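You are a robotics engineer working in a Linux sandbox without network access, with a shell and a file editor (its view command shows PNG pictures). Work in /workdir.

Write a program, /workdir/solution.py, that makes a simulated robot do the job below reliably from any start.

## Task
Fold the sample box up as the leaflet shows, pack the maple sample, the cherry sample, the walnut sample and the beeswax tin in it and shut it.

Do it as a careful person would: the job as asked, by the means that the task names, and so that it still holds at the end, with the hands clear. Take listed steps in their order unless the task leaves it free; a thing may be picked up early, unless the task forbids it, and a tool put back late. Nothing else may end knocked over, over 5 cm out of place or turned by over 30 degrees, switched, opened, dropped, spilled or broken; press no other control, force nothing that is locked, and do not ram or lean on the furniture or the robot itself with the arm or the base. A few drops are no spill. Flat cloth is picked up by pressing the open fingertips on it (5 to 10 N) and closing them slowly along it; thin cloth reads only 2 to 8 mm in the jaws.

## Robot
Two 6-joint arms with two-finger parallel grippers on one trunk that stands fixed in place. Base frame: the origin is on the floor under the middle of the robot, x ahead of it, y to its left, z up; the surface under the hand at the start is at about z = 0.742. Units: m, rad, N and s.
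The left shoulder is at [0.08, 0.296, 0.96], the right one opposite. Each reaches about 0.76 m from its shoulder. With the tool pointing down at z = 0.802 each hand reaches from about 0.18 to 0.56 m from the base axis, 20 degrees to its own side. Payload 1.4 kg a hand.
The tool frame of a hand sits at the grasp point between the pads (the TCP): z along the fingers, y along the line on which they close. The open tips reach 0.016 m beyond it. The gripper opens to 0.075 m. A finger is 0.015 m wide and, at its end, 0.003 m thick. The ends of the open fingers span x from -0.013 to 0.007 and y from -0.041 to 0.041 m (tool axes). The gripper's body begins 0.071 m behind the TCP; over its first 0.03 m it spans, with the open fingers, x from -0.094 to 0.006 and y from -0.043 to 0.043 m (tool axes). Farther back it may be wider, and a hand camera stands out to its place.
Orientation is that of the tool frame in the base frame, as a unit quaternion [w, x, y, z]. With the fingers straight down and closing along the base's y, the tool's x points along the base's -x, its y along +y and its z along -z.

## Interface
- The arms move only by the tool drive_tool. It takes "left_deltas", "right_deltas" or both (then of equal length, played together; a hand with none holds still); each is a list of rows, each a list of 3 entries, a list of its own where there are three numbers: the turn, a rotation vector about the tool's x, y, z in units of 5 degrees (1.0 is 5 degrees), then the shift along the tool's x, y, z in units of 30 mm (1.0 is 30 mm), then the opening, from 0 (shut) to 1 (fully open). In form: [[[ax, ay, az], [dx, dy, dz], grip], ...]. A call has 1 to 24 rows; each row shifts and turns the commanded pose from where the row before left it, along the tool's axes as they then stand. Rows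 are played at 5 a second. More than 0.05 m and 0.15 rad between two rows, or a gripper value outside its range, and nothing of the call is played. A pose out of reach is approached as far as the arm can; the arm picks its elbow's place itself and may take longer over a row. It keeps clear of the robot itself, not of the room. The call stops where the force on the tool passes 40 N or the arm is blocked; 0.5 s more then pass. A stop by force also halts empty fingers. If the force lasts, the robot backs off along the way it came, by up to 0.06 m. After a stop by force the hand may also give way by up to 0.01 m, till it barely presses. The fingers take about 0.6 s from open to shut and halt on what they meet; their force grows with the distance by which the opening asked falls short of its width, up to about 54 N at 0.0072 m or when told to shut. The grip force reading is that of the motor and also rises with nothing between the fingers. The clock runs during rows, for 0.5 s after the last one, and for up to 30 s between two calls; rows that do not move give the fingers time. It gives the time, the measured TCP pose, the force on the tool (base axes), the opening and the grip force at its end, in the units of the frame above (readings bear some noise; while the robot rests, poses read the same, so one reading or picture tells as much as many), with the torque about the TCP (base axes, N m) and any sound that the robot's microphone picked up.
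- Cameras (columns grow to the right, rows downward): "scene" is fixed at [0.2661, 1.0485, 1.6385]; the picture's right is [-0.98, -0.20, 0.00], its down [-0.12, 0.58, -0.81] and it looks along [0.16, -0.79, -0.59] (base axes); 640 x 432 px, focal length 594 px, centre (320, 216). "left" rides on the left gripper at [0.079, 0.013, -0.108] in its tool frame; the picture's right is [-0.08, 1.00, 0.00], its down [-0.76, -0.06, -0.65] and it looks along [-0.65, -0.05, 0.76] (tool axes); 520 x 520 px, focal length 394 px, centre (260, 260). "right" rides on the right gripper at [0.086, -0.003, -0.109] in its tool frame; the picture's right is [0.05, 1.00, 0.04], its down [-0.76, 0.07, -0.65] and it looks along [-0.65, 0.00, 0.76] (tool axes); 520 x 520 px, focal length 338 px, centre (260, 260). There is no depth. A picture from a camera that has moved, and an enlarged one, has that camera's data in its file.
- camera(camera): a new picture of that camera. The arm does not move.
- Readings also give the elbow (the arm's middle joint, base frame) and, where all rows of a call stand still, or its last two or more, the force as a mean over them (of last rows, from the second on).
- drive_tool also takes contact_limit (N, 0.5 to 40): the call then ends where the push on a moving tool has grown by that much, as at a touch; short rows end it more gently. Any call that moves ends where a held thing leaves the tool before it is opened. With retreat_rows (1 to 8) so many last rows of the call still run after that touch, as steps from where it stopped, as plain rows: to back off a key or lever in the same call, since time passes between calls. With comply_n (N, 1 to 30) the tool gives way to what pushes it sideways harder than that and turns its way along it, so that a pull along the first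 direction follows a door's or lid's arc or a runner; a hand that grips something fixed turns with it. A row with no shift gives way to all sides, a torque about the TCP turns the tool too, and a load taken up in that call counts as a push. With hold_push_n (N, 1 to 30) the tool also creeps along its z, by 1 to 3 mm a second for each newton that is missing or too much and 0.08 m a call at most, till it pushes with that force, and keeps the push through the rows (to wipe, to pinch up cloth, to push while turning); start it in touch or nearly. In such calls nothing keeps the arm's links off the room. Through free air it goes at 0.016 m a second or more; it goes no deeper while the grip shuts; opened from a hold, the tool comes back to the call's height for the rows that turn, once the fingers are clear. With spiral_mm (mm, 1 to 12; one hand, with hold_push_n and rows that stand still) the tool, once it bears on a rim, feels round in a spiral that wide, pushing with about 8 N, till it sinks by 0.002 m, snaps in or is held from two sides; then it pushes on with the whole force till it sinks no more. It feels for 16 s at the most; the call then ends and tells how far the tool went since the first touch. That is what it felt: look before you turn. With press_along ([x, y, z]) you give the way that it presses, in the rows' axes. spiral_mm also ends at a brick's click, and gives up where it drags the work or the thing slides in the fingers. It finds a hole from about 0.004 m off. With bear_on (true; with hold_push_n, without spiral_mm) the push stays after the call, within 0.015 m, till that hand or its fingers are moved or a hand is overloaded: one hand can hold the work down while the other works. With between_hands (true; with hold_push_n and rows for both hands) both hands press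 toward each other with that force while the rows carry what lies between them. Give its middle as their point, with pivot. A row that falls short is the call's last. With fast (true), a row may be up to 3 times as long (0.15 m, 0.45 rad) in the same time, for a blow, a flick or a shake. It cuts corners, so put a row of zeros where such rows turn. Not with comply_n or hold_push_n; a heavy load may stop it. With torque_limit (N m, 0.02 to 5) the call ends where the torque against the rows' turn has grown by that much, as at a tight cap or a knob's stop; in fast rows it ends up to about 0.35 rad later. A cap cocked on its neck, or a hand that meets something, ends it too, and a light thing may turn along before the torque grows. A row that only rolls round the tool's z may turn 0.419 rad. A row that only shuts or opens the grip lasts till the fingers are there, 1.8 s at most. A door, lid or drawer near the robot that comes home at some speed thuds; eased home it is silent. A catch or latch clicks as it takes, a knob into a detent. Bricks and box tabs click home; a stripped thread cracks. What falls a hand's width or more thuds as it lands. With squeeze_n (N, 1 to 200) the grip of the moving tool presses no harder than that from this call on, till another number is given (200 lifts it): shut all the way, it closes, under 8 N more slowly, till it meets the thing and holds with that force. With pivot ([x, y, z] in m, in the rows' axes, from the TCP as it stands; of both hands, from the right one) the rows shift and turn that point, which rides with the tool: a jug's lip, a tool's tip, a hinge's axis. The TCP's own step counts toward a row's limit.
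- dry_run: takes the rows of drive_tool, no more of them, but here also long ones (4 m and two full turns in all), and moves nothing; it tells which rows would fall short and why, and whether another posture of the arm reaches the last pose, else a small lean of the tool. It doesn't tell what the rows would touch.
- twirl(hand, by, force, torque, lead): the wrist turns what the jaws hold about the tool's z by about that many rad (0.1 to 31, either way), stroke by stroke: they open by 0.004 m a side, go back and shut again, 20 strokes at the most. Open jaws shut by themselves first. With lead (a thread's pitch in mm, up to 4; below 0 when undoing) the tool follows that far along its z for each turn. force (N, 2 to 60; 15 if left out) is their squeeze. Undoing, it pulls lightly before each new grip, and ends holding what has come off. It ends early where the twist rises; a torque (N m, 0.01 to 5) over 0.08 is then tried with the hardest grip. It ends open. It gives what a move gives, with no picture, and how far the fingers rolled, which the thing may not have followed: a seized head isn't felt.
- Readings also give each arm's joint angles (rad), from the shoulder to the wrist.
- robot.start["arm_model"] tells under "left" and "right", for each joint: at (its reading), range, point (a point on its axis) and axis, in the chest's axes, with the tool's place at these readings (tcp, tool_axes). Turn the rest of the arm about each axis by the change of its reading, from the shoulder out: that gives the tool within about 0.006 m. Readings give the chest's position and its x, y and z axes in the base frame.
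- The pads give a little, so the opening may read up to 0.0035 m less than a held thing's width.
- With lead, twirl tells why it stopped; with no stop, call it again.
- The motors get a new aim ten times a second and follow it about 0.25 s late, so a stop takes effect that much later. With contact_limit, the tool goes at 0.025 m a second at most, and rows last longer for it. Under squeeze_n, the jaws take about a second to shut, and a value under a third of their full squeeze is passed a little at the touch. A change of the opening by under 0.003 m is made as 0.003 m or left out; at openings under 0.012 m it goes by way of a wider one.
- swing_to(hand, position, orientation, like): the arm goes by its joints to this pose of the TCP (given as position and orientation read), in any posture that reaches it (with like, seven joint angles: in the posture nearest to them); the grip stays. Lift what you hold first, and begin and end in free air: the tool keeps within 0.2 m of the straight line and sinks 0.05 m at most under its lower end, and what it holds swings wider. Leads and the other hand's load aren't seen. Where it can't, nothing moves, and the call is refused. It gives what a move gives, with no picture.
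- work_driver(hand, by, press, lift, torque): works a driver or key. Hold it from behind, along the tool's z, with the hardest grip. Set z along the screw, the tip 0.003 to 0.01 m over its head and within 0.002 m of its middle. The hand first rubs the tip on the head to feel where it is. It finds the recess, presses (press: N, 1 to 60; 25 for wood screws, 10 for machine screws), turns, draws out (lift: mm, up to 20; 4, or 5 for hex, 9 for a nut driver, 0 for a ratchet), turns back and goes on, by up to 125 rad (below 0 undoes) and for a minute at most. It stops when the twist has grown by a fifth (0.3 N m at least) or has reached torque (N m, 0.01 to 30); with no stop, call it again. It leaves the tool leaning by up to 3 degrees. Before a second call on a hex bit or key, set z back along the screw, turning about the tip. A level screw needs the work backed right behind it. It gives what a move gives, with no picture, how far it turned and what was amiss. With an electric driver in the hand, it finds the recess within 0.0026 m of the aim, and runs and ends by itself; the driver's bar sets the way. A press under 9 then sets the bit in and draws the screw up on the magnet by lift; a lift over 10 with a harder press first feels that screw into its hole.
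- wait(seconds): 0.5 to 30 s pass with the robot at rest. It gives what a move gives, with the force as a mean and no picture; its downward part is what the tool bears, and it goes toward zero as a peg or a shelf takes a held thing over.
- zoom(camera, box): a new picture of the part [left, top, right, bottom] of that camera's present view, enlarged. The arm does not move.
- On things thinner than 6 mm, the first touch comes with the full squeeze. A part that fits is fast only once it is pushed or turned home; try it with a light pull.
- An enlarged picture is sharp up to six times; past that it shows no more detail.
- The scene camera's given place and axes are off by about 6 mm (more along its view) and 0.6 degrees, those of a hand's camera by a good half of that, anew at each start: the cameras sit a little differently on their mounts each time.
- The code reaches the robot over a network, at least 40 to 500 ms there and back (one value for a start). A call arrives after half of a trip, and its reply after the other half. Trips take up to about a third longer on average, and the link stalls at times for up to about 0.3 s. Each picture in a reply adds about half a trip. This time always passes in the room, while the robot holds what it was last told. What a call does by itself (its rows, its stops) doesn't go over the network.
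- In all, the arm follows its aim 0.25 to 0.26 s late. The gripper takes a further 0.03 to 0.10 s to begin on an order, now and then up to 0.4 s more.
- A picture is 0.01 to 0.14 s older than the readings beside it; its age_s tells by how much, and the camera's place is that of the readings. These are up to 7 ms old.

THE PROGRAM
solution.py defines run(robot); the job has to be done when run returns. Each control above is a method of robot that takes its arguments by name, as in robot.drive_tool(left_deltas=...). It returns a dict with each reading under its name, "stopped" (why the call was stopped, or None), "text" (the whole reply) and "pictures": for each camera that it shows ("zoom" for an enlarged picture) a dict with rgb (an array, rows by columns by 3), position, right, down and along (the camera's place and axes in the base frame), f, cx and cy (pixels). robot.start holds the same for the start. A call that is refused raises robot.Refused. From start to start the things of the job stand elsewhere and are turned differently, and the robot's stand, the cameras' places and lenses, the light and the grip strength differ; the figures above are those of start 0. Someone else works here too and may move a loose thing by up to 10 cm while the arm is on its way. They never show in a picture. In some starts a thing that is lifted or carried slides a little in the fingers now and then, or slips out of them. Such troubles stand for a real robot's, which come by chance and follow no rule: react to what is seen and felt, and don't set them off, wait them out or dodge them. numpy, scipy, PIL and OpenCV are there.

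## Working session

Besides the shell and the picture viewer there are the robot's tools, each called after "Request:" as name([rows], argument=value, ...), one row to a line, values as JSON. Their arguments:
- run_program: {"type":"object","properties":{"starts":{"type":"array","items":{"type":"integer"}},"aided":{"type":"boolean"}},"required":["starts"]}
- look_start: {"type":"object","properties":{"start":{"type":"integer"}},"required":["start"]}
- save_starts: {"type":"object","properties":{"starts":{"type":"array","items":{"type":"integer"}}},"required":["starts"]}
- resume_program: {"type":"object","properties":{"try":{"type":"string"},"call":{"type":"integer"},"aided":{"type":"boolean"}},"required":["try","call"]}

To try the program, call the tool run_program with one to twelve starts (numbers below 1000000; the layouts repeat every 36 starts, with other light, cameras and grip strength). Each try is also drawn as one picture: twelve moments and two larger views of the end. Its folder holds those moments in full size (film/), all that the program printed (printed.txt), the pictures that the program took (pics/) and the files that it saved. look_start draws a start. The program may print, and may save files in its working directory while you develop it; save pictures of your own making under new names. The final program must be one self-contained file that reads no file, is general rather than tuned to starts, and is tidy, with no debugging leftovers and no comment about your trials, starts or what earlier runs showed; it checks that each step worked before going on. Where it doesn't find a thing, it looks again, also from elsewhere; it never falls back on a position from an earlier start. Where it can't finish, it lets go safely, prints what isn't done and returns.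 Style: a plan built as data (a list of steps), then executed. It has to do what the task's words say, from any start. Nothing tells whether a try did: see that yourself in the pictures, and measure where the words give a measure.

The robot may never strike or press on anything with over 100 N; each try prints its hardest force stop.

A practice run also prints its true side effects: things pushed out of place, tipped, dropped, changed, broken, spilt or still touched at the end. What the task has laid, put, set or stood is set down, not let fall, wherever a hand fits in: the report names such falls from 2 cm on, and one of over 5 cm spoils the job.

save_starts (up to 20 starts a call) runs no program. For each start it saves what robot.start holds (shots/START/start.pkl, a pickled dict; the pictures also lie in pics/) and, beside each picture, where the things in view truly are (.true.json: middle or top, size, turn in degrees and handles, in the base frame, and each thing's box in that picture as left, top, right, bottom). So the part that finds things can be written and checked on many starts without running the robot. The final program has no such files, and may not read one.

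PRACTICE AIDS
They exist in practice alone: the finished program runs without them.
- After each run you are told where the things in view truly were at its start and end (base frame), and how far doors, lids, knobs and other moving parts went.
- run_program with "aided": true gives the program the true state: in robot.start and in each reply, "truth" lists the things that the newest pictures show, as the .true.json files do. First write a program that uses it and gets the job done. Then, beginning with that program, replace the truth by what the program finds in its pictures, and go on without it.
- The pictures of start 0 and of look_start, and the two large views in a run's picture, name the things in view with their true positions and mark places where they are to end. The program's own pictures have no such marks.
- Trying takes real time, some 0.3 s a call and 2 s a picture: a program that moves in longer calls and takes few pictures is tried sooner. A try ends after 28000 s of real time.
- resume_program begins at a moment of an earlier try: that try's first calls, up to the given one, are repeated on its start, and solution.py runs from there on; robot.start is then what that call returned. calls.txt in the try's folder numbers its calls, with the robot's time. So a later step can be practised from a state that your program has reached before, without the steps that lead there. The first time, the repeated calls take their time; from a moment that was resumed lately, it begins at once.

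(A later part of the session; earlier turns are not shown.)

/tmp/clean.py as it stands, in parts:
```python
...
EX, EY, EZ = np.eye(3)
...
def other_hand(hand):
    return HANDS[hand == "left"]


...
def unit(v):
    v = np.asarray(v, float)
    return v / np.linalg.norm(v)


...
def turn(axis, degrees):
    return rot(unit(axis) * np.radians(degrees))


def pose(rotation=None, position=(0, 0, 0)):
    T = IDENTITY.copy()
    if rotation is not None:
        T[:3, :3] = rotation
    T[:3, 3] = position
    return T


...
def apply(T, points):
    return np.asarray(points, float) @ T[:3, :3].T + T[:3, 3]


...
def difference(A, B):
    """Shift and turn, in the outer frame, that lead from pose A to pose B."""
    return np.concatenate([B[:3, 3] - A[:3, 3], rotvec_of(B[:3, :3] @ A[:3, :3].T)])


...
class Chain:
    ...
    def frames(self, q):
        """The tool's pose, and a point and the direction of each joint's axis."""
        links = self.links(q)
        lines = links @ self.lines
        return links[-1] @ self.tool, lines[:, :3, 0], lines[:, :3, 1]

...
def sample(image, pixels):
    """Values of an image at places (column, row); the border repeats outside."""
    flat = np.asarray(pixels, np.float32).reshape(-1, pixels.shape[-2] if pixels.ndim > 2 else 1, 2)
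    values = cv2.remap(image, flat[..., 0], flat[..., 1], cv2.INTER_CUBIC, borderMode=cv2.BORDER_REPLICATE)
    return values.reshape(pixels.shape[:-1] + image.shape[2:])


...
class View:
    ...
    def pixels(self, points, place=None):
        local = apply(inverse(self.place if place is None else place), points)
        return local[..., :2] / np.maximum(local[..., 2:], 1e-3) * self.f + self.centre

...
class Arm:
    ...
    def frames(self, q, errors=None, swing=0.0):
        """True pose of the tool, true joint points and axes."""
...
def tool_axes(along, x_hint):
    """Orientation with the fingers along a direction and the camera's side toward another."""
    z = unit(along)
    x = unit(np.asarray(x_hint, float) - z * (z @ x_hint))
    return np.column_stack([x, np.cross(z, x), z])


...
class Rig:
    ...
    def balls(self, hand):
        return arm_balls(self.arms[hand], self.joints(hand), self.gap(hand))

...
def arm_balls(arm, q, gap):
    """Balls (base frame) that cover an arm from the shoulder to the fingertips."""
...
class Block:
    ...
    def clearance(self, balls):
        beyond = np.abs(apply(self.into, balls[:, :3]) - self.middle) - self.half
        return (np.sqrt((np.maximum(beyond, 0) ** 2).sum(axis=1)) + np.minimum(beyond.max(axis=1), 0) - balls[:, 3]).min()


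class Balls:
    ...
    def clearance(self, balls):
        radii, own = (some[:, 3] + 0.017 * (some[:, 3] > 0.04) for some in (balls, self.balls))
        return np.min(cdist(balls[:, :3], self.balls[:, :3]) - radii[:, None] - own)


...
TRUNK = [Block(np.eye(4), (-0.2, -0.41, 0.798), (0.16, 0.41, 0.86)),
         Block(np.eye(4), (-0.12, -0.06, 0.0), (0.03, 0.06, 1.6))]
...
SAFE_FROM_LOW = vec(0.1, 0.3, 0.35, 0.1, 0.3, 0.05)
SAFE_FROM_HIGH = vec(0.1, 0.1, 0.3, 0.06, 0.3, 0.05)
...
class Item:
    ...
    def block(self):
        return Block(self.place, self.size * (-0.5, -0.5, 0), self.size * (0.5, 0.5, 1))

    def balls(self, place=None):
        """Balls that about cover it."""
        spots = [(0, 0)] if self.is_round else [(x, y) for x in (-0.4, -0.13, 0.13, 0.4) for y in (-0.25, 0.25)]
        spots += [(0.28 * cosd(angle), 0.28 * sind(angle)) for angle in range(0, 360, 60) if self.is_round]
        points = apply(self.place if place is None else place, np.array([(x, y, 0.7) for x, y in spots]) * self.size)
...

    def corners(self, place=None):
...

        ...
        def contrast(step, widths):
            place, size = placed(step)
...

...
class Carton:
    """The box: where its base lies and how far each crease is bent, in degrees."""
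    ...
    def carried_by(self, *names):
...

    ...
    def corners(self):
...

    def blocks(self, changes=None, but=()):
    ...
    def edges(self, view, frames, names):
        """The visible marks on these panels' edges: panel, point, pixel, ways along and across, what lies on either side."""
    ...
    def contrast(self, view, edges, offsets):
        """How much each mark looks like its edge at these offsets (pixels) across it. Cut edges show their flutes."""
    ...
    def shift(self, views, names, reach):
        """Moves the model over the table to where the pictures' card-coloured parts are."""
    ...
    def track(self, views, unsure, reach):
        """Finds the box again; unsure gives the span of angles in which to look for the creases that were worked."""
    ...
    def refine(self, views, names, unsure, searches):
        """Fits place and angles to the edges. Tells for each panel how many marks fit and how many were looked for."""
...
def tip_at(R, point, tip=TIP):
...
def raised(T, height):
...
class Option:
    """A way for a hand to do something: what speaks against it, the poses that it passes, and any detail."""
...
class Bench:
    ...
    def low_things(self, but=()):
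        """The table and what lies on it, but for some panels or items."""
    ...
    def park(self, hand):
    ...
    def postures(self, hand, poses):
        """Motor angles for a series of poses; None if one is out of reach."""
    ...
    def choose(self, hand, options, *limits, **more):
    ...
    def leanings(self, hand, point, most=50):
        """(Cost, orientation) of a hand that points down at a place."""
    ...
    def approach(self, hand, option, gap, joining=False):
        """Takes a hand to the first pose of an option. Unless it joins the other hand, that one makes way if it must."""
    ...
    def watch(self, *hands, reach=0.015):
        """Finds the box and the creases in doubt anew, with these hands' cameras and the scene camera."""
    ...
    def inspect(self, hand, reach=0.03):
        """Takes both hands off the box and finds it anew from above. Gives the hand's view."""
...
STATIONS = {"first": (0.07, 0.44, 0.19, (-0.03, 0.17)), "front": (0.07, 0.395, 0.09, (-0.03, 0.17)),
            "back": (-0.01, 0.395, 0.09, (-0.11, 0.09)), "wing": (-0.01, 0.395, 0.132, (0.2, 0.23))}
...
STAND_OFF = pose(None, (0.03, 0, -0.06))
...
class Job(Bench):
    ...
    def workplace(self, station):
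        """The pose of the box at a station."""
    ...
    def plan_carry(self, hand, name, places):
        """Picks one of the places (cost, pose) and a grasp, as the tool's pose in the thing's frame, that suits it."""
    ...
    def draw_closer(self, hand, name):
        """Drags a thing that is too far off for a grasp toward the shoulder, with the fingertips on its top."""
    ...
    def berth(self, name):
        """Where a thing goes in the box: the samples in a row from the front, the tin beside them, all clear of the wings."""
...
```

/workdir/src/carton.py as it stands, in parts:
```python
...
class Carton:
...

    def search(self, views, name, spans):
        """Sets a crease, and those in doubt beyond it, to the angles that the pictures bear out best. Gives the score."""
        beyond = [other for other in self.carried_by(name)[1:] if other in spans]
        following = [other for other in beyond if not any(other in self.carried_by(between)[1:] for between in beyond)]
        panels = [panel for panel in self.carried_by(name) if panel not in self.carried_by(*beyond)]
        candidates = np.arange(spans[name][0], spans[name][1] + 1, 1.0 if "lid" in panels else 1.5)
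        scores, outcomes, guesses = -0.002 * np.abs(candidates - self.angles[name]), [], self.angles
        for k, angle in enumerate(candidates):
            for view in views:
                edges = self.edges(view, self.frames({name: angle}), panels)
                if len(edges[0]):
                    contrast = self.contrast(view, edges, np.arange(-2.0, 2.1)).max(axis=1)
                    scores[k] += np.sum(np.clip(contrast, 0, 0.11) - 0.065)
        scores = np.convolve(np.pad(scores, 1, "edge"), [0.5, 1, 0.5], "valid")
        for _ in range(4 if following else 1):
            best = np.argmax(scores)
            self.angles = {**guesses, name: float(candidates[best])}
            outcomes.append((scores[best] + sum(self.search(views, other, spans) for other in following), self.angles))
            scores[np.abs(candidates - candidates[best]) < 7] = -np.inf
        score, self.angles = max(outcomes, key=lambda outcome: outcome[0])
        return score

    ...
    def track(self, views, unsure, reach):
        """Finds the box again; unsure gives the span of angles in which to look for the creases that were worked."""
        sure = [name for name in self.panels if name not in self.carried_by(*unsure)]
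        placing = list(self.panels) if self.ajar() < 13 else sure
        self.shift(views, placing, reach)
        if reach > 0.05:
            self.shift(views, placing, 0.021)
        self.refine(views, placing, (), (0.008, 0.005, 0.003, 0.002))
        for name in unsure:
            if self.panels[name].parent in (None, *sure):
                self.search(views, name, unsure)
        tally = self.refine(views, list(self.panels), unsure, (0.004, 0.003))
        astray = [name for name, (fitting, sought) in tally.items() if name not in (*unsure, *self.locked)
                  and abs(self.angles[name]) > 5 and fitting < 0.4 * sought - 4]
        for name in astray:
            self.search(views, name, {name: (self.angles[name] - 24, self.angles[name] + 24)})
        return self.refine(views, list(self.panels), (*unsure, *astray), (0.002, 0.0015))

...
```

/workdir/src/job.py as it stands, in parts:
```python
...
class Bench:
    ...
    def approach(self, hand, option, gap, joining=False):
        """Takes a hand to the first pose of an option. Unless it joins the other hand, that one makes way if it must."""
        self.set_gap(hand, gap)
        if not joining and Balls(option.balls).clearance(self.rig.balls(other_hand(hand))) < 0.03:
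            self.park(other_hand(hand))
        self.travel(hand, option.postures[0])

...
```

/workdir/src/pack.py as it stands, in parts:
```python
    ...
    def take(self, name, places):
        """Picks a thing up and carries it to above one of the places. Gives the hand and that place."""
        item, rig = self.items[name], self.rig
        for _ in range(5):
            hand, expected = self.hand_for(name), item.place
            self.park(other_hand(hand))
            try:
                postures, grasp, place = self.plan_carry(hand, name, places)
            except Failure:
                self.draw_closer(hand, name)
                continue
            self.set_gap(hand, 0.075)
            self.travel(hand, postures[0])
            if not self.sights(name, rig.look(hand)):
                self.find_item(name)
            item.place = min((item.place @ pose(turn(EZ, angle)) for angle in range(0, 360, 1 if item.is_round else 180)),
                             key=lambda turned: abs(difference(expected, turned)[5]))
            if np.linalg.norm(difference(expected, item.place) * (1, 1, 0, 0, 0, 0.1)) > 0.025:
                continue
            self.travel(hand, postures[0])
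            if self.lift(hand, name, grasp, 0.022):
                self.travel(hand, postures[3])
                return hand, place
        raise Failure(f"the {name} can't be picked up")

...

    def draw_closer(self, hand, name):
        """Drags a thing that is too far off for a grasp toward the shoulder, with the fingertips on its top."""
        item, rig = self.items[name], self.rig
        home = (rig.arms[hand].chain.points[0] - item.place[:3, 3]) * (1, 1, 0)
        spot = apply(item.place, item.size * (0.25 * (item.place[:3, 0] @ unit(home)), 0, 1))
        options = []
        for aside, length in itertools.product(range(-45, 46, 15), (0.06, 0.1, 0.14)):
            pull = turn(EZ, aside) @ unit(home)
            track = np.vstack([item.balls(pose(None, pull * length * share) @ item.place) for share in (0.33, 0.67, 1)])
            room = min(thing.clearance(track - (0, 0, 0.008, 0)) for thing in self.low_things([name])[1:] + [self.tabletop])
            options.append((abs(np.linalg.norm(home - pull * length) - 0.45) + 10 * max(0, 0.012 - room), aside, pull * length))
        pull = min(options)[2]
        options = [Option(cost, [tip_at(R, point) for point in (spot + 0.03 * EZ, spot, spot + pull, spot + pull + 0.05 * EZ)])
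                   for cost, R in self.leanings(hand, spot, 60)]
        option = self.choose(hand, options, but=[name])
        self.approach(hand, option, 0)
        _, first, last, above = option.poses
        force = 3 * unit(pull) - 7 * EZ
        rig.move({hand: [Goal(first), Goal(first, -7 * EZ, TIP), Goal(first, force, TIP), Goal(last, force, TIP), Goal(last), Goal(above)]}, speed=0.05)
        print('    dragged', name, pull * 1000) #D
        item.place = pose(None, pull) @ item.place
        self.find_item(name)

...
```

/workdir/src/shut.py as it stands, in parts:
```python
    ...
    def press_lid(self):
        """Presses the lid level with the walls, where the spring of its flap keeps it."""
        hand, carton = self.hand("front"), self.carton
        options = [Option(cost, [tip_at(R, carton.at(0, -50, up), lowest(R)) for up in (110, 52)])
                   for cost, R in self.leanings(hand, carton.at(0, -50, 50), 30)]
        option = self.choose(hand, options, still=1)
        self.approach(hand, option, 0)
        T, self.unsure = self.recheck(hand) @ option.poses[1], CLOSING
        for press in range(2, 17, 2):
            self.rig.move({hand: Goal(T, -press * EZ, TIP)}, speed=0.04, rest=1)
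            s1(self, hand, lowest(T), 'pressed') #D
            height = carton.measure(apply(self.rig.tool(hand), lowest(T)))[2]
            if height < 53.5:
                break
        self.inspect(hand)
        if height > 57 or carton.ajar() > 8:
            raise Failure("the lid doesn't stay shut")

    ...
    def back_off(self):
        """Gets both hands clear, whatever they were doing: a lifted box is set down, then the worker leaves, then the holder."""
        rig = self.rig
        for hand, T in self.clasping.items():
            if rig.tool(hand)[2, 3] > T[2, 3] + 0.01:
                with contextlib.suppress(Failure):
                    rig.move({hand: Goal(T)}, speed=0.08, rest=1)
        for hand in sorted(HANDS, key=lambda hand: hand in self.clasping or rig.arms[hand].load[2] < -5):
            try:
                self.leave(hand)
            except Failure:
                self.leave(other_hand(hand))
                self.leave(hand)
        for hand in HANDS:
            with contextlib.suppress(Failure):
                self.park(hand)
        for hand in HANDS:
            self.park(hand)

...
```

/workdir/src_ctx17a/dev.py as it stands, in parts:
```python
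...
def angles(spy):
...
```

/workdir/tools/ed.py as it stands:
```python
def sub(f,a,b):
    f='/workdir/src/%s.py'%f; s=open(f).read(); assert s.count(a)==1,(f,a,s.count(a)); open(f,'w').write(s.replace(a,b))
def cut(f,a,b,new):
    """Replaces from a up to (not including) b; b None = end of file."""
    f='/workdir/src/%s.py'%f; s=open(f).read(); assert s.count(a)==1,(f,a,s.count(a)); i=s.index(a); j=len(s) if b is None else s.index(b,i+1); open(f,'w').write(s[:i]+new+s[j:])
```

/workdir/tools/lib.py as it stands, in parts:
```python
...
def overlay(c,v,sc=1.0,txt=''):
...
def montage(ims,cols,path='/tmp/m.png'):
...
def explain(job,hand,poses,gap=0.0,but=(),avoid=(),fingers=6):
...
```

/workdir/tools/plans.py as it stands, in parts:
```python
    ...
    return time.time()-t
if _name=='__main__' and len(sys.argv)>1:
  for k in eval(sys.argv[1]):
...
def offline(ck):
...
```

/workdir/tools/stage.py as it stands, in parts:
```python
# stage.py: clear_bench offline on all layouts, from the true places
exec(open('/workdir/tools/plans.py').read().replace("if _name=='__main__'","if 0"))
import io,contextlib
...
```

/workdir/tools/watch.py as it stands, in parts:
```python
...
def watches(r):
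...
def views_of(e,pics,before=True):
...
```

Request:
run_program(starts=[59,63,68,72], aided=true)

```text
start 59: the program ran to its end; ended at 1735 s after 805 calls; force stops 0; side effects: none; picture: runs/127_start59/film.png
truly, at the start (base frame, m): sample box middle [0.413, 0.062, 0.742], turned -172.0 degrees; maple sample middle [0.621, 0.225, 0.75], turned 70.0 degrees; sample box inside top [0.413, 0.06, 0.744], turned -172.0 degrees; cherry sample middle [0.506, 0.387, 0.75], turned -74.0 degrees; walnut sample middle [0.402, 0.336, 0.75], turned -149.0 degrees; beeswax tin middle [0.541, -0.367, 0.751], turned -25.0 degrees; sample box right back ear middle [0.307, -0.061, 0.742], turned to 0.0 degrees (shut 90.0, open 0.0); sample box right side middle [0.292, 0.045, 0.742], turned to 0.0 degrees (shut 90.0, open 0.0); sample box inner wall middle [0.39, 0.225, 0.742], turned to -0.0 degrees (shut 90.0, open 0.0); sample box right front ear middle [0.278, 0.151, 0.742], turned to -0.0 degrees (shut 90.0, open 0.0); sample box wall top middle [0.394, 0.196, 0.742], turned to -0.0 degrees (shut 90.0, open 0.0); sample box right lid wing middle [0.332, -0.164, 0.742], turned to 0.0 degrees (shut 90.0, open 0.0); sample box front wall middle [0.398, 0.168, 0.742], turned to -0.0 degrees (shut 90.0, open 0.0); sample box back wall middle [0.428, -0.045, 0.742], turned to -0.0 degrees (shut 90.0, open 0.0); sample box lid middle [0.442, -0.146, 0.742], turned to 0.0 degrees (shut 90.0, open 0.0); sample box left front ear middle [0.519, 0.185, 0.742], turned to -0.0 degrees (shut 90.0, open 0.0)
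truly, at the end (base frame, m): sample box middle [0.399, -0.004, 0.742], turned -178.0 degrees; sample box back wall middle [0.401, -0.087, 0.768], turned to 87.6 degrees (shut 90.0, open 0.0); sample box wall top middle [0.396, 0.074, 0.793], turned to 85.7 degrees (shut 90.0, open 0.0); sample box front wall middle [0.396, 0.077, 0.768], turned to 89.5 degrees (shut 90.0, open 0.0); sample box inner wall middle [0.396, 0.071, 0.769], turned to 94.7 degrees (shut 90.0, open 0.0); sample box right lid wing middle [0.308, -0.011, 0.771], turned to 93.7 degrees (shut 90.0, open 0.0); sample box lid flap middle [0.397, 0.066, 0.767], turned to 84.2 degrees (shut 90.0, open 0.0); sample box right side middle [0.303, -0.007, 0.768], turned to 91.4 degrees (shut 90.0, open 0.0); sample box lid middle [0.399, -0.011, 0.791], turned to 94.1 degrees (shut 90.0, open 0.0)
truly, parts that move: sample box right back ear turns from 90 (shut) to 0 (open) degrees: 0 at the start, -46.1 to 168.8 on the way, 89.5 at the end; sample box right side turns from 90 (shut) to 0 (open) degrees: 0 at the start, 0 to 151.3 on the way, 91.4 at the end; sample box inner wall turns from 90 (shut) to 0 (open) degrees: -0 at the start, -0 to 110.4 on the way, 94.7 at the end; sample box right front ear turns from 90 (shut) to 0 (open) degrees: -0 at the start, -38.7 to 167.2 on the way, 89.6 at the end; sample box wall top turns from 90 (shut) to 0 (open) degrees: -0 at the start, -0 to 98.4 on the way, 85.7 at the end; sample box right lid wing turns from 90 (shut) to 0 (open) degrees: 0 at the start, 0 to 172 on the way, 93.7 at the end; sample box front wall turns from 90 (shut) to 0 (open) degrees: -0 at the start, -0.1 to 90.6 on the way, 89.5 at the end; sample box back wall turns from 90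 (shut) to 0 (open) degrees: -0 at the start, -10.1 to 90.5 on the way, 87.6 at the end
d=94.1 lf=84.2 rbe=89.5 rfe=89.6 rlw=93.7 rs=91.4 wt=85.7 box [0.399, -0.004, 0.742] -178.0 tilt 0

start 63: the program ran to its end; ended at 1133 s after 515 calls; force stops 0; side effects: sample box back is still touched; picture: runs/127_start63/film.png
truly, at the start (base frame, m): sample box middle [0.387, 0.259, 0.739], turned -176.0 degrees; maple sample middle [0.623, 0.387, 0.746], turned 94.0 degrees; sample box inside top [0.388, 0.257, 0.74], turned -176.0 degrees; cherry sample middle [0.602, 0.555, 0.746], turned 133.0 degrees; walnut sample middle [0.368, 0.584, 0.746], turned 52.0 degrees; beeswax tin middle [0.432, -0.102, 0.747], turned -141.0 degrees; sample box right lid wing middle [0.293, 0.038, 0.739], turned to 0.0 degrees (shut 90.0, open 0.0); sample box right back ear middle [0.274, 0.143, 0.739], turned to 0.0 degrees (shut 90.0, open 0.0); sample box lid middle [0.404, 0.05, 0.739], turned to 0.0 degrees (shut 90.0, open 0.0); sample box back wall middle [0.396, 0.152, 0.739], turned to -0.0 degrees (shut 90.0, open 0.0); sample box lid flap middle [0.411, -0.047, 0.739], turned to 0.0 degrees (shut 90.0, open 0.0); sample box right side middle [0.266, 0.249, 0.739], turned to 0.0 degrees (shut 90.0, open 0.0); sample box left lid wing middle [0.515, 0.056, 0.739], turned to 0.0 degrees (shut 90.0, open 0.0); sample box inner wall middle [0.375, 0.423, 0.739], turned to -0.0 degrees (shut 90.0, open 0.0); sample box right front ear middle [0.257, 0.356, 0.739], turned to -0.0 degrees (shut 90.0, open 0.0); sample box left back ear middle [0.517, 0.162, 0.739], turned to 0.0 degrees (shut 90.0, open 0.0)
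truly, at the end (base frame, m): sample box middle [0.388, 0.065, 0.739], turned 180.0 degrees; maple sample middle [0.28, 0.487, 0.746], turned 179.0 degrees; sample box inside top [0.388, 0.064, 0.74], turned 180.0 degrees; cherry sample middle [0.258, 0.6, 0.746], turned 0.0 degrees; walnut sample middle [0.368, 0.584, 0.746], turned 52.0 degrees; beeswax tin middle [0.346, -0.432, 0.747], turned -140.0 degrees; sample box back wall middle [0.387, -0.042, 0.739], turned to -0.0 degrees (shut 90.0, open 0.0); sample box right front ear middle [0.316, 0.16, 0.765], turned to 57.0 degrees (shut 90.0, open 0.0); sample box lid middle [0.386, -0.144, 0.739], turned to 0.0 degrees (shut 90.0, open 0.0); sample box right back ear middle [0.279, -0.038, 0.764], turned to -22.8 degrees (shut 90.0, open 0.0); sample box left back ear middle [0.492, -0.041, 0.764], turned to -16.0 degrees (shut 90.0, open 0.0); sample box front wall middle [0.389, 0.173, 0.739], turned to 0.0 degrees (shut 90.0, open 0.0); sample box wall top middle [0.389, 0.202, 0.739], turned to 0.4 degrees (shut 90.0, open 0.0); sample box right side middle [0.29, 0.066, 0.765], turned to 88.2 degrees (shut 90.0, open 0.0); sample box inner wall middle [0.389, 0.23, 0.739], turned to -0.0 degrees (shut 90.0, open 0.0); sample box right lid wing middle [0.274, -0.146, 0.739], turned to 0.1 degrees (shut 90.0, open 0.0)
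truly, parts that move: sample box right lid wing turns from 90 (shut) to 0 (open) degrees: 0 at the start, 0 to 0.1 on the way, 0.1 at the end; sample box right back ear turns from 90 (shut) to 0 (open) degrees: 0 at the start, -45.8 to 0 on the way, -22.8 at the end; sample box lid turns from 90 (shut) to 0 (open) degrees: 0 at the start, 0 to 0.3 on the way, 0 at the end; sample box back wall turns from 90 (shut) to 0 (open) degrees: -0 at the start, -0.4 to 14.7 on the way, -0 at the end; sample box lid flap turns from 90 (shut) to 0 (open) degrees: 0 at the start, 0 to 0 on the way, 0 at the end; sample box right side turns from 90 (shut) to 0 (open) degrees: 0 at the start, 0 to 151.1 on the way, 88.2 at the end; sample box left lid wing turns from 90 (shut) to 0 (open) degrees: 0 at the start, 0 to 7 on the way, 1.3 at the end; sample box inner wall turns from 90 (shut) to 0 (open) degrees: -0 at the start, -0 to -0 on the way, -0 at the end
V['troubles']>=DEV['most']: raise Abort
                                     ^^^^^^^^^^^
sol.Abort

start 68: the program ran to its end; ended at 1323 s after 663 calls; force stops 0; side effects: none; picture: runs/127_start68/film.png
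truly, at the start (base frame, m): sample box middle [0.388, -0.053, 0.745], turned 6.0 degrees; maple sample middle [0.513, 0.242, 0.752], turned 101.0 degrees; sample box inside top [0.387, -0.052, 0.747], turned 6.0 degrees; cherry sample middle [0.239, 0.339, 0.752], turned 90.0 degrees; walnut sample middle [0.359, 0.412, 0.752], turned 167.0 degrees; beeswax tin middle [0.584, -0.23, 0.754], turned -117.0 degrees; sample box lid flap middle [0.354, 0.252, 0.745], turned to 0.0 degrees (shut 90.0, open 0.0); sample box lid middle [0.364, 0.155, 0.745], turned to 0.0 degrees (shut 90.0, open 0.0); sample box left lid wing middle [0.253, 0.146, 0.745], turned to 0.0 degrees (shut 90.0, open 0.0); sample box right lid wing middle [0.475, 0.17, 0.745], turned to 0.0 degrees (shut 90.0, open 0.0); sample box back wall middle [0.376, 0.053, 0.745], turned to -0.0 degrees (shut 90.0, open 0.0); sample box inner wall middle [0.406, -0.217, 0.745], turned to -0.0 degrees (shut 90.0, open 0.0); sample box left back ear middle [0.254, 0.039, 0.745], turned to 0.0 degrees (shut 90.0, open 0.0); sample box left front ear middle [0.278, -0.174, 0.745], turned to -0.0 degrees (shut 90.0, open 0.0); sample box wall top middle [0.403, -0.189, 0.745], turned to -0.0 degrees (shut 90.0, open 0.0); sample box right back ear middle [0.497, 0.066, 0.745], turned to 0.0 degrees (shut 90.0, open 0.0)
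truly, at the end (base frame, m): sample box middle [0.395, 0.011, 0.745], turned 1.0 degrees; maple sample middle [0.245, 0.297, 0.752], turned -5.0 degrees; sample box inside top [0.395, 0.012, 0.747], turned 1.0 degrees; cherry sample middle [0.325, 0.5, 0.752], turned -180.0 degrees; walnut sample middle [0.445, 0.436, 0.752], turned 180.0 degrees; beeswax tin middle [0.29, -0.319, 0.754], turned 153.0 degrees; sample box left lid wing middle [0.302, 0.213, 0.798], turned to 93.3 degrees (shut 90.0, open 0.0); sample box lid flap middle [0.392, 0.3, 0.817], turned to 43.7 degrees (shut 90.0, open 0.0); sample box lid middle [0.393, 0.216, 0.778], turned to 2.6 degrees (shut 90.0, open 0.0); sample box left back ear middle [0.326, 0.088, 0.771], turned to 90.0 degrees (shut 90.0, open 0.0); sample box right lid wing middle [0.484, 0.214, 0.798], turned to 92.6 degrees (shut 90.0, open 0.0); sample box back wall middle [0.394, 0.117, 0.751], turned to 13.3 degrees (shut 90.0, open 0.0); sample box wall top middle [0.396, -0.068, 0.796], turned to 86.1 degrees (shut 90.0, open 0.0); sample box front wall middle [0.396, -0.071, 0.771], turned to 89.5 degrees (shut 90.0, open 0.0); sample box inner wall middle [0.396, -0.064, 0.771], turned to 93.0 degrees (shut 90.0, open 0.0); sample box left side middle [0.298, 0.01, 0.771], turned to 89.7 degrees (shut 90.0, open 0.0)
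truly, parts that move: sample box lid flap turns from 90 (shut) to 0 (open) degrees: 0 at the start, 0 to 85.7 on the way, 43.7 at the end; sample box lid turns from 90 (shut) to 0 (open) degrees: 0 at the start, -1.6 to 16 on the way, 2.6 at the end; sample box left lid wing turns from 90 (shut) to 0 (open) degrees: 0 at the start, 0 to 172 on the way, 93.3 at the end; sample box right lid wing turns from 90 (shut) to 0 (open) degrees: 0 at the start, 0 to 172 on the way, 92.6 at the end; sample box back wall turns from 90 (shut) to 0 (open) degrees: -0 at the start, -1.7 to 40.7 on the way, 13.3 at the end; sample box inner wall turns from 90 (shut) to 0 (open) degrees: -0 at the start, -0 to 110.5 on the way, 93 at the end; sample box left back ear turns from 90 (shut) to 0 (open) degrees: 0 at the start, -47.7 to 168.8 on the way, 90 at the end; sample box left front ear turns from 90 (shut) to 0 (open) degrees: -0 at the start, -43.9 to 169.8 on the way, 89.6 at the end
V['troubles']>=DEV['most']: raise Abort
                                     ^^^^^^^^^^^
sol.Abort

start 72: the program ran to its end; ended at 1453 s after 749 calls; force stops 0; side effects: none; picture: runs/127_start72/film.png
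truly, at the start (base frame, m): sample box middle [0.548, -0.035, 0.744], turned 151.0 degrees; maple sample middle [0.414, 0.133, 0.752], turned -87.0 degrees; sample box inside top [0.547, -0.036, 0.745], turned 151.0 degrees; cherry sample middle [0.438, 0.342, 0.752], turned -145.0 degrees; walnut sample middle [0.603, 0.371, 0.752], turned 125.0 degrees; beeswax tin middle [0.511, -0.494, 0.752], turned -151.0 degrees; sample box right lid wing middle [0.346, -0.165, 0.744], turned to 0.0 degrees (shut 90.0, open 0.0); sample box lid middle [0.445, -0.217, 0.744], turned to 0.0 degrees (shut 90.0, open 0.0); sample box right back ear middle [0.389, -0.068, 0.744], turned to 0.0 degrees (shut 90.0, open 0.0); sample box lid flap middle [0.397, -0.302, 0.744], turned to 0.0 degrees (shut 90.0, open 0.0); sample box back wall middle [0.495, -0.128, 0.744], turned to -0.0 degrees (shut 90.0, open 0.0); sample box right side middle [0.442, 0.025, 0.744], turned to 0.0 degrees (shut 90.0, open 0.0); sample box left lid wing middle [0.541, -0.275, 0.744], turned to 0.0 degrees (shut 90.0, open 0.0); sample box left back ear middle [0.602, -0.188, 0.744], turned to 0.0 degrees (shut 90.0, open 0.0); sample box left side middle [0.654, -0.095, 0.744], turned to 0.0 degrees (shut 90.0, open 0.0); sample box right front ear middle [0.495, 0.119, 0.744], turned to -0.0 degrees (shut 90.0, open 0.0)
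truly, at the end (base frame, m): sample box middle [0.44, -0.001, 0.744], turned 177.0 degrees; sample box wall top middle [0.444, 0.078, 0.795], turned to 86.7 degrees (shut 90.0, open 0.0); sample box back wall middle [0.436, -0.083, 0.77], turned to 87.7 degrees (shut 90.0, open 0.0); sample box front wall middle [0.444, 0.081, 0.77], turned to 89.5 degrees (shut 90.0, open 0.0); sample box inner wall middle [0.444, 0.074, 0.77], turned to 92.5 degrees (shut 90.0, open 0.0); sample box lid flap middle [0.443, 0.069, 0.767], turned to 84.9 degrees (shut 90.0, open 0.0); sample box right side middle [0.344, 0.004, 0.77], turned to 90.0 degrees (shut 90.0, open 0.0); sample box right lid wing middle [0.348, -0.001, 0.772], turned to 89.3 degrees (shut 90.0, open 0.0)
truly, parts that move: sample box right lid wing turns from 90 (shut) to 0 (open) degrees: 0 at the start, 0 to 172 on the way, 89.3 at the end; sample box lid turns from 90 (shut) to 0 (open) degrees: 0 at the start, -2.2 to 94.8 on the way, 94.8 at the end; sample box right back ear turns from 90 (shut) to 0 (open) degrees: 0 at the start, -74.5 to 170 on the way, 89.5 at the end; sample box lid flap turns from 90 (shut) to 0 (open) degrees: 0 at the start, 0 to 99.1 on the way, 84.9 at the end; sample box back wall turns from 90 (shut) to 0 (open) degrees: -0 at the start, -8.4 to 90.5 on the way, 87.7 at the end; sample box right side turns from 90 (shut) to 0 (open) degrees: 0 at the start, 0 to 160.1 on the way, 90 at the end; sample box left lid wing turns from 90 (shut) to 0 (open) degrees: 0 at the start, 0 to 172 on the way, 95.1 at the end; sample box left back ear turns from 90 (shut) to 0 (open) degrees: 0 at the start, -34 to 168.5 on the way, 89.5 at the end
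.5 iw=92.5 lf=84.9 rbe=89.5 rfe=89.6 rlw=89.3 rs=90 wt=86.7 box [0.44, -0.001, 0.744] 177.0 tilt 0
```

```bash
cd /workdir && sed -i "/unused local/d" final; ./outs 'Trouble|TROUBLE|GAVE UP$|ALL DONE|Error' | cut -c1-210; ./seg 127_63 7.1 7.4 170 | head -24
```

```text
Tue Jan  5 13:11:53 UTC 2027
== /workdir/runs/127_start59
Trouble at the step 'fold up the far side': the far side stays flat.
   TROUBLE at call 239 lever ls=8 rbe=-17.9 rfe=-6.4 rs=74.8 box [0.388, 0.077, 0.742] -178.0 tilt 0
ALL DONE bw=87.6 fw=89.5 iw=94.7 lid=94.1 lf=84.2 rbe=89.5 rfe=89.6 rlw=93.7 rs=91.4 wt=85.7 box [0.399, -0.004, 0.742] -178.0 tilt 0
== /workdir/runs/127_start63
Trouble at the step 'set the things to pack aside': the maple sample isn't found.
   TROUBLE at call 125 clear_bench>take>draw_closer>find_item  box [0.369, 0.253, 0.739] -172.0 tilt 0
Trouble at the step 'start the front ears' creases': the near front ear doesn't stay in.
   TROUBLE at call 398 twist lbe=-16.1 ls=87.4 rbe=-22.8 rfe=32.3 rs=89.4 box [0.388, 0.066, 0.739] 180.0 tilt 0
Trouble at the step 'start the front ears' creases': the near front ear doesn't stay in.
   TROUBLE at call 436 twist lbe=-16.1 rbe=-22.8 rfe=32.2 rs=89.4 box [0.388, 0.065, 0.739] 180.0 tilt 0
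Trouble at the step 'start the front ears' creases': the near front ear doesn't stay in.
   TROUBLE at call 474 twist lbe=-16.1 rbe=-22.8 rfe=55.1 rs=88.7 box [0.388, 0.065, 0.739] 180.0 tilt 0
Trouble at the step 'start the front ears' creases': the near front ear doesn't stay in.
   TROUBLE at call 512 twist lbe=-16 rbe=-22.8 rfe=57 rs=88.2 box [0.388, 0.065, 0.739] 180.0 tilt 0
== /workdir/runs/127_start68
Trouble at the step 'pack the maple sample': the left hand has no room.
   TROUBLE at call 608 pack>take>draw_closer>choose bw=13.3 fw=89.5 lbe=90 lfe=89.6 llw=93.3 lid=2.6 lf=43.7 rbe=92.3 rlw=92.6 wt=86.1 box [0.395, 0.011, 0.745] 1.0 tilt 0
Trouble at the step 'pack the maple sample': the left hand has no room.
   TROUBLE at call 621 pack>take>draw_closer>choose bw=13.3 fw=89.5 iw=93 lbe=90 lfe=89.6 llw=93.3 lid=2.6 lf=43.7 rlw=92.6 wt=86.1 box [0.395, 0.011, 0.745] 1.0 tilt 0
Trouble at the step 'pack the maple sample': the left hand has no room.
   TROUBLE at call 634 pack>take>draw_closer>choose bw=13.3 fw=89.5 iw=93 lbe=90 lfe=89.6 llw=93.3 lid=2.6 lf=43.7 rlw=92.6 wt=86.1 box [0.395, 0.011, 0.745] 1.0 tilt 0
Trouble at the step 'pack the maple sample': the left hand has no room.
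   TROUBLE at call 647 pack>take>draw_closer>choose bw=13.3 fw=89.5 iw=93 lbe=90 lfe=89.6 llw=93.3 lid=2.6 lf=43.7 rlw=92.6 wt=86.1 box [0.395, 0.011, 0.745] 1.0 tilt 0
Trouble at the step 'pack the maple sample': the left hand has no room.
   TROUBLE at call 660 pack>take>draw_closer>choose bw=13.3 fw=89.5 iw=93 lbe=90 lfe=89.6 llw=93.3 lid=2.6 lf=43.7 rlw=92.6 wt=86.1 box [0.395, 0.011, 0.745] 1.0 tilt 0
== /workdir/runs/127_start72
Trouble at the step 'fold up the near side': the hands have no room to work together.
   TROUBLE at call 153 prise>team  box [0.537, 0.03, 0.744] 177.0 tilt 0
ALL DONE bw=87.7 fw=89.5 iw=92.5 lf=84.9 rbe=89.5 rfe=89.6 rlw=89.3 rs=90 wt=86.7 box [0.44, -0.001, 0.744] 177.0 tilt 0
```

```bash
cd /workdir
./seg 127_63 6.2 6.3 150 | grep -E "watch|work|aim|\[.*\] l" | head -14; echo; ./seg 127_59 5.1 5.2 150 | grep -vE "^ *~" | head -12; echo; ./seg 127_63 1.0 1.1 110 | grep -E "drag|seen maple|staged|card" | head
```

```text
 work cost 0 room 1.00 at (108 -108 27) lean 2 z (4 -0) q (21 3 137 40 91 110) q3>114 
 [376] watch nbe=-1(-22.8)[0/0] fit 193/235 moved [-1. 0.] -0.1 err [3. 3. 1.] tilt 0
 [381] watch nbe=-1(-22.8)[0/0] fit 291/316 moved [ 1. -0.] 0.1 err [4. 3. 1.] tilt 0
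 l aim [ 65.2 -87.9 25.4] is [ 64.1 -89.9 26.7] F [ 1.8 -2.1 0.9] push [ 0.5 0.2 -0.7] g4.8
 [ 0. -0.7 0.2] lbe=-16.1 lfe=32.5 rbe=-22.8 rfe=67.3 rs=90.6 tilt 0
 [386] watch ns=79(89.4)[30/62] nfe=1(25.0)[16/48] nbe=-1(-22.8)[0/0] fit 232/318 moved [-1. 1.] 0.0 err [3. 4. 1.] tilt 0
 [386] watch ns=79(89.4)[30/62] nfe=1(25.0)[20/48] nbe=-1(-22.8)[0/0] fit 237/318 moved [-1. 1.] 0.0 err [3. 4. 1.] tilt 0
 l aim [ 63.8 -81.3 25.4] is [ 68.5 -102.2 45.3] F [-0.3 -5.6 14. ] push [ 0.3 4.3 -14.6] g5.0
 [ 4.2 0.9 -0.9] lbe=-16.1 ls=87.4 rbe=-22.8 rfe=30.5 rs=93.8 tilt 0
 [392] watch ns=79(89.4)[32/63] nfe=0(31.8)[23/48] nbe=-1(-22.8)[0/0] fit 234/314 moved [ 2. -2.] 0.1 err [4. 2. 1.] tilt 0
 [392] watch ns=79(89.4)[32/63] nfe=0(31.8)[23/48] nbe=-1(-22.8)[0/0] fit 236/314 moved [ 2. -2.] 0.1 err [4. 2. 1.] tilt 0
 l aim [ 63.8 -74.7 25.4] is [ 68.7 -101.4 45.4] F [ 0.3 -5.5 12.8] push [ 0.5 4.6 -13.6] g4.6
 [ 5.4 1. -1.1] lbe=-16.1 ls=87.4 rbe=-22.8 rfe=34.1 rs=93.4 tilt 0
 [398] watch ns=79(89.4)[31/61] nfe=0(32.3)[24/48] nbe=-1(-22.8)[0/0] fit 245/325 moved [-1. -2.] -0.0 err [4. 0. 1.] tilt 0

MOVE 5.1 lever front far side call 216
 work cost 33 room 1.00 at (98 -62 28) lean 11 z (-7 17) q (22 4 137 31 81 111) q3>89 0.6
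 hold cost 40 room 0.57 at (-122 48 2) lean 20 z (-28 -20) q (32 54 73 28 89 86) q3>69 apart 56 total 73 
 [220] watch fit 370/446 moved [-0. 1.] -0.0 err [-6. -0. 2.] tilt 0
 lag 0.6
 [224] watch fit 370/443 moved [ 1. -2.] 0.0 err [-5. -2. 2.] tilt 0
 [226] stopped in row 16 (left hand): the held thing left the tool; the commanded pose is now the measured one
 l aim [ 30.3 -61.3 165.6] is [ 30.4 -60.5 169.9] F [ 2.7 -0.8 -0.8] push [ 0. 0.6 -0.7] g0.0
 [230] lever: ls=2.6 rfe=-6.3 rs=78.7 tilt 3
 [239] watch nfe=-16(-6.4)[0/11] fs=8(8.0)[43/43] fit 459/543 moved [-14. 6.] 2.6 err [-4. -1. 2.] tilt 0
Trouble at the step 'fold up the far side': the far side stays flat.
 TROUBLE at call 239 lever ls=8 rbe=-17.9 rfe=-6.4 rs=74.8 tilt 0

 staged beeswax tin [ 356. -432.]
 dragged maple sample [-59.3 -9.3 0. ]
```

```bash
cd /workdir && cat > tools/closeup.py <<'E'
# closeup.py RUN N PANEL [scale] : re-tracks a logged watch and shows the model round a panel
exec(open('/workdir/tools/watch.py').read())
ims=[]; name=sys.argv[3]; sc=float(sys.argv[4]) if len(sys.argv)>4 else 2
for e,pics in watches(sys.argv[1]):
    if e['n']==int(sys.argv[2]):
        old=e['before'][0]; c=Carton(old.place); c.angles=dict(old.angles); c.locked=old.locked
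        vs=views_of(e,pics); t=c.track(vs,e['unsure'],e['reach']); print({n:(round(old.angles[n]),round(a),t[n]) for n,a in c.angles.items() if abs(a)>1},sum(t.values()))
        for v in vs:
            p=v.pixels(apply(c.frames()[name],c.panels[name].corners.mean(axis=0))[None])[0]
            b=(int(p[0]*sc-230),int(p[1]*sc-190),int(p[0]*sc+230),int(p[1]*sc+190)); ims+=[overlay(c,v,sc).crop(b)]
        break
montage(ims,len(ims))
E
timeout 100 python3 tools/closeup.py 127_start63 386 "near front ear" 1.3
```

```text
{'near side': (89, 79, array([30., 62.])), 'near front ear': (32, 1, array([16., 48.])), 'near back ear': (-1, -1, array([0., 0.])), 'far side': (87, 87, array([25., 25.])), 'far front ear': (33, 33, array([51., 56.])), 'far back ear': (-16, -16, array([0., 0.]))} [232. 318.]
```

View /tmp/m.png

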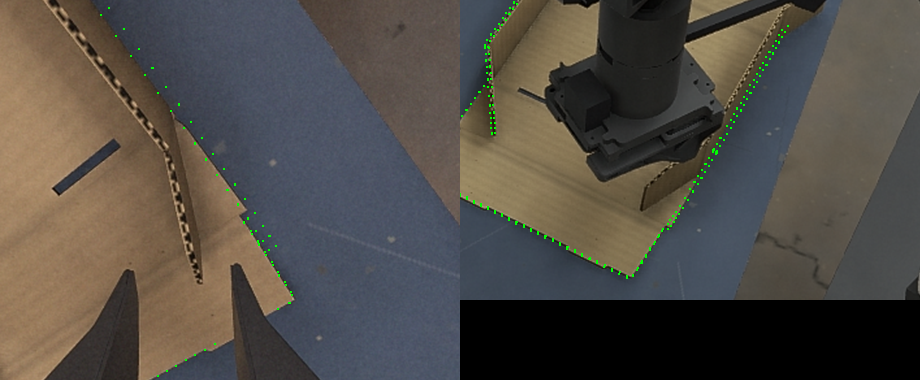

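```bash
cd /workdir && cat > /tmp/t.py <<'E'
exec(open('/workdir/tools/watch.py').read())
for e,pics in watches('127_start63'):
    if e['n']==386: break
old=e['before'][0]; c=Carton(old.place); c.angles=dict(old.angles); vs=views_of(e,pics); U=e['unsure']
sure=[n for n in c.panels if n not in c.carried_by(*U)]
c.shift(vs,sure,.015); c.refine(vs,sure,(),(.008,.005,.003,.002)); print(difference(old.place,c.place)*1000,[difference(a,v.place)*1000 for a,v in zip(e['before'][1],vs)])
for name,fix,cands in (('near side',{},np.arange(76,96,1.5)),('near front ear',{'near side':89.5},np.arange(19,33,3)),('near front ear',{'near side':79},np.arange(-3,6,3))):
  for a in cands:
    o=[]
    for v in vs:
        ed=c.edges(v,c.frames({**fix,name:a}),[name]); k=c.contrast(v,ed,np.arange(-2,2.1)).max(axis=1); o.append('%d/%d %.2f'%((k>.065).sum(),len(k),np.sum(np.clip(k,0,.11)-.065)))
    print(name[5:],a,o)
E
timeout 100 python3 /tmp/t.py
```

```text
[0.33 0.27 0.   0.   0.   1.78] [array([-0.01,  0.02,  0.18, -2.36, -0.29, -0.39]), array([ 0.15, -0.33, -1.56,  0.13,  0.2 ,  0.16])]
side 76.0 ['0/18 -0.73', '25/47 -0.12']
side 77.5 ['9/18 -0.12', '48/51 1.51']
side 79.0 ['10/18 0.04', '47/49 2.04']
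side 80.5 ['9/19 0.00', '45/46 1.92']
side 82.0 ['0/19 -1.01', '42/43 1.80']
side 83.5 ['0/20 -1.05', '20/40 -0.61']
side 85.0 ['5/25 -0.89', '19/35 -0.20']
side 86.5 ['17/30 -0.08', '17/32 0.13']
side 88.0 ['20/30 0.50', '13/26 -0.06']
side 89.5 ['31/31 1.39', '12/24 -0.01']
side 91.0 ['17/31 -0.05', '13/24 0.21']
side 92.5 ['19/31 0.14', '1/23 -0.76']
side 94.0 ['20/33 0.15', '7/27 -0.36']
side 95.5 ['11/33 -0.85', '25/45 0.39']
front ear 19 ['7/19 -0.40', '3/19 -0.79']
front ear 22 ['14/18 0.27', '17/18 0.56']
front ear 25 ['18/18 0.79', '17/17 0.75']
front ear 28 ['9/18 -0.08', '15/15 0.59']
front ear 31 ['6/18 -0.50', '0/14 -0.78']
front ear -3 ['6/18 -0.41', '23/30 0.65']
front ear 0 ['12/18 0.28', '30/30 1.33']
front ear 3 ['11/18 0.09', '21/30 0.46']
```

```bash
cd /workdir && cat > /tmp/e.py <<'E'
exec(open('/workdir/tools/ed.py').read())
sub('carton','''scores, outcomes, guesses = -0.002 * np.abs(candidates - self.angles[name]), [], self.angles''',
'''scores, outcomes, guesses = -np.interp(np.abs(candidates - self.angles[name]), (0, 15, 180), (0, 0.25, 0.6)), [], self.angles''')
sub('carton','''                    scores[k] += np.sum(np.clip(contrast, 0, 0.11) - 0.065)''','''                    scores[k] += np.sum(np.clip(contrast - 0.065, -0.065, 0.045 * sample(view.unexplained, edges[2])))''')
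sub('carton','''        for name in unsure:
            if self.panels[name].parent in (None, *sure):''','''        self.explain(views, sure)
        for name in unsure:
            if self.panels[name].parent in (None, *sure):''')
sub('carton','''        for name in astray:
''','''        self.explain(views, [name for name in self.panels if name not in self.carried_by(*astray)])
        for name in astray:
''')
sub('carton','''    def search(self, views''','''    def explain(self, views, names):
        """Marks these panels' outlines in the pictures, so that they aren't taken for another panel's edges."""
        frames = self.frames()
        for view in views:
            outlines = [np.clip(view.pixels(apply(frames[name], self.panels[name].corners)), -5000, 5000) for name in names]
            view.unexplained = cv2.polylines(np.ones_like(view.brown), [np.int32(line.round()) for line in outlines], True, 0.15, 8)

    def search(self, views''')
E
python3 /tmp/e.py; ./relook 99 "127_start63 126_start58 126_start36 127_start68" "126_start57 126_start65 127_start72"
```

```text
n 92 failed [] fit [0.59 0.73 0.83 0.87] t 2.2
unsure err [0.88 1.31 2.64] own fit [0.48 0.65 0.81 0.92]
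bad ['63:274 near back ear 1(-20)[0/0]', '63:332 far back ear 1(-16)[0/0]', '63:357 near back ear -1(-23)[0/0]', '58:767 flap 66(85)[23/29]']
n 82 failed [] fit [0.73 0.79 0.85 0.89] t 3.3
unsure err [0.91 1.75 4.7 ] own fit [0.21 0.6  0.83 0.92]
bad ['57:306 wall top 21(16)[2/2]', '57:716 flap 84(89)[8/31]', '57:728 flap 72(89)[0/11]', '57:736 flap 59(86)[23/31]', '57:748 flap 96(86)[2/3]', '57:752 flap 62(86)[12/18]', '65:430 near back ear 82(90)[18/38]', '65:435 near back ear 89(96)[19/34]', '65:729 flap 68(85)[24/29]', '65:737 flap 66(85)[23/30]', '72:743 flap 68(85)[23/25]']
```

```bash
cd /workdir; grep -E "staged|maple|dragged" runs/127_start68/printed.txt | head -8 | cut -c1-140; cat > /tmp/t.py <<'E'
exec(open('/workdir/tools/plans.py').read().replace("if _name=='__main__'","if 0"))
j=offline('127_start68/t17.1'); it=j.items['maple sample']; print(it.place[:3,3],j.rig.arms['left'].chain.points[0],[j.workplace(s)[:2,3] for s in STATIONS])
names=['table']+list(j.carton.panels)
for heading,lean in itertools.product((0,180),range(-50,31,10)):
    R=turn(EZ,heading)@tool_axes(-EZ,EX)@turn(EY,lean); g=tip_at(R,(0.005+0.005*abs(R[2,0]))*EZ)
    taking=[it.place@g@STAND_OFF,it.place@g,raised(it.place@g,.04)]; ps=j.postures('left',taking)
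    if not ps: continue
    arm=j.rig.arms['left']; B=[arm_balls(arm,q,.04) for q in ps]
    low={n:min(t.clearance(b[6:]) for b in B) for n,t in zip(names,j.low_things())}; n=min(low,key=low.get)
    pl=[bool(j.postures('left',[j.berth('maple sample')@pose(turn(EZ,a))@g])) for a in (0,180)]
    print(heading,lean,'lim %.1f trunk %.0f %s %.0f'%(min(min(np.min((q-arm.chain.low)/SAFE_FROM_LOW),np.min((arm.chain.high-q)/SAFE_FROM_HIGH)) for q in ps),1000*min(t.clearance(b) for t in TRUNK for b in B),n,1000*low[n]),pl)
E
timeout 100 python3 /tmp/t.py
```

```text
  staged cherry sample [332. 496.]
  staged walnut sample [452. 432.]
    seen maple sample [-2.5 -2.9] 0.15 103.0
    took maple sample gap 41.2 [-0.2  0.9  4.8]
  staged maple sample [260. 392.]
  staged beeswax tin [ 296. -320.]
STEP 17 pack the maple sample
MOVE 17.1 pack maple sample call 595
[0.25 0.3  0.74] [0.06 0.3  0.92] [array([ 0.44, -0.07]), array([ 0.4 , -0.07]), array([0.4 , 0.01]), array([0.4 , 0.01])]
180 -20 lim 0.5 trunk -36 near wing 8 [True, False]
180 -10 lim 1.1 trunk -15 near wing -4 [True, False]
180 0 lim 1.7 trunk 3 near wing -17 [True, False]
180 10 lim 2.4 trunk 24 flap -22 [True, False]
180 20 lim 3.0 trunk 49 flap -21 [False, False]
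180 30 lim 3.6 trunk 75 near wing -25 [False, False]
```

```bash
cd /workdir && cat > /tmp/e.py <<'E'
exec(open('/workdir/tools/ed.py').read())
cut('pack','''    def draw_closer(''','''        self.approach(hand, option, 0)
        _, first, last''','''    def draw_out(self, hand, name):
        """Drags a thing that lies too far off or too cramped for a grasp to a better place, with the fingertips on its top."""
        item, rig, pulls = self.items[name], self.rig, []
        home = (rig.arms[hand].chain.points[0] - item.place[:3, 3]) * (1, 1, 0)
        spot = apply(item.place, item.size * (0.25 * (item.place[:3, 0] @ unit(home)) * (np.linalg.norm(home) > 0.45), 0, 1))
        for aside, length in itertools.product(range(0, 360, 15), (0.06, 0.1, 0.14)):
            pull = turn(EZ, aside) @ unit(home) * length
            track = [item.balls(pose(None, pull * share - 0.008 * EZ) @ item.place) for share in (0.33, 0.67, 1)]
            room = min(thing.clearance(np.vstack(track)) for thing in self.low_things([name])[1:] + [self.tabletop])
            cramped = max(0, 0.06 - min(block.clearance(track[-1]) for block in self.carton.blocks()))
            if self.tabletop.room(track[-1]) > 0.02:
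                pulls.append((abs(np.linalg.norm(home - pull) - 0.45) + 10 * max(0, 0.012 - room) + cramped / 2, aside, length, pull))
        options = [Option(1000 * cost + more, [tip_at(R, spot + way) for way in (0.03 * EZ, 0, pull, pull + 0.05 * EZ)], pull)
                   for cost, *_, pull in sorted(pulls)[:8] for more, R in self.leanings(hand, spot, 60)]
        option = self.choose(hand, options, but=[name])
''')
sub('pack','''        _, first, last, above = option.poses
''','''        (_, first, last, above), pull = option.poses, option.detail
''')
sub('pack','self.draw_closer(','self.draw_out(')
sub('pack','''        self.park(other_hand(hand))
        for hands, jitter in''','''        with contextlib.suppress(Failure):
            self.inspect(hand)
        for hands, jitter in''')
E
python3 /tmp/e.py; sed -i 's/draw_closer/draw_out/' tools/stage.py; grep -n "def on_level" -A7 src/see.py; cat > /tmp/t.py <<'E'
exec(open('/workdir/tools/plans.py').read().replace("if _name=='__main__'","if 0"))
j=offline('127_start68/t17.1'); j.approach=j.find_item=j.rig.move=lambda *a,**k:0; n='maple sample'
j.draw_out('left',n); j.plan_carry('left',n,[(0,j.berth(n)@pose(turn(EZ,a))) for a in (0,180)])
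E
timeout 100 python3 /tmp/t.py; timeout 300 python3 tools/stage.py "[2,12,20,22,23,27,31]"
```

```text
83:    def on_level(self, pixels, height):
84-        rays = self.rays(pixels)
85-        return self.place[:3, 3] + rays * (height - self.place[2, 3]) / rays[..., 2:]
86-
87-
88-def gripper_solids(gap):
89-    """Corner points (tool frame) of convex solids that cover a gripper."""
90-    def slab(z, x_from, x_to, y_from, y_to):
   left cost 132 room 1.00 at (147 287 17) lean 0 z (-0 0) q (-12 -1 149 33 90 77) q3>114  
    dragged maple sample [122.95  66.95   0.  ]
2 | 4 | 7s | be | ch | ma | DRAG wa 140 it126 bl103 | wa
12 | 4 | 4s | be | DRAG ch 140 it94 bl71 | ch
20 | 4 | 6s | be | wa | DRAG ch 100 it26 bl61 | ch
22 | 4 | 5s | ch | wa | DRAG ma 140 it142 bl15 | ma
23 | 4 | 7s | wa | be | DRAG ma 100 it13 bl36 | ma
27 | 4 | 7s | be | DRAG ma 140 it23 bl37 | ma | DRAG ch 140 it35 bl32 | ch
31 | 4 | 8s | ma | be | DRAG ch 100 it85 bl104 | chTraceback (most recent call last):
  File "/tmp/t.py", line 3, in <module>
    j.draw_out('left',n); j.plan_carry('left',n,[(0,j.berth(n)@pose(turn(EZ,a))) for a in (0,180)])
                          ~~~~~~~~~~~~^^^^^^^^^^^^^^^^^^^^^^^^^^^^^^^^^^^^^^^^^^^^^^^^^^^^^^^^^^^^^
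  File "/tmp/all.py", line 2323, in plan_carry
    option = self.choose(hand, options, item.size[1], but=[*self.items, *ROLLED, "near back ear", "far back ear"])
  File "/tmp/all.py", line 1386, in choose
    raise Failure(f"the {hand} hand has no room")
sol.Failure: the left hand has no room
```

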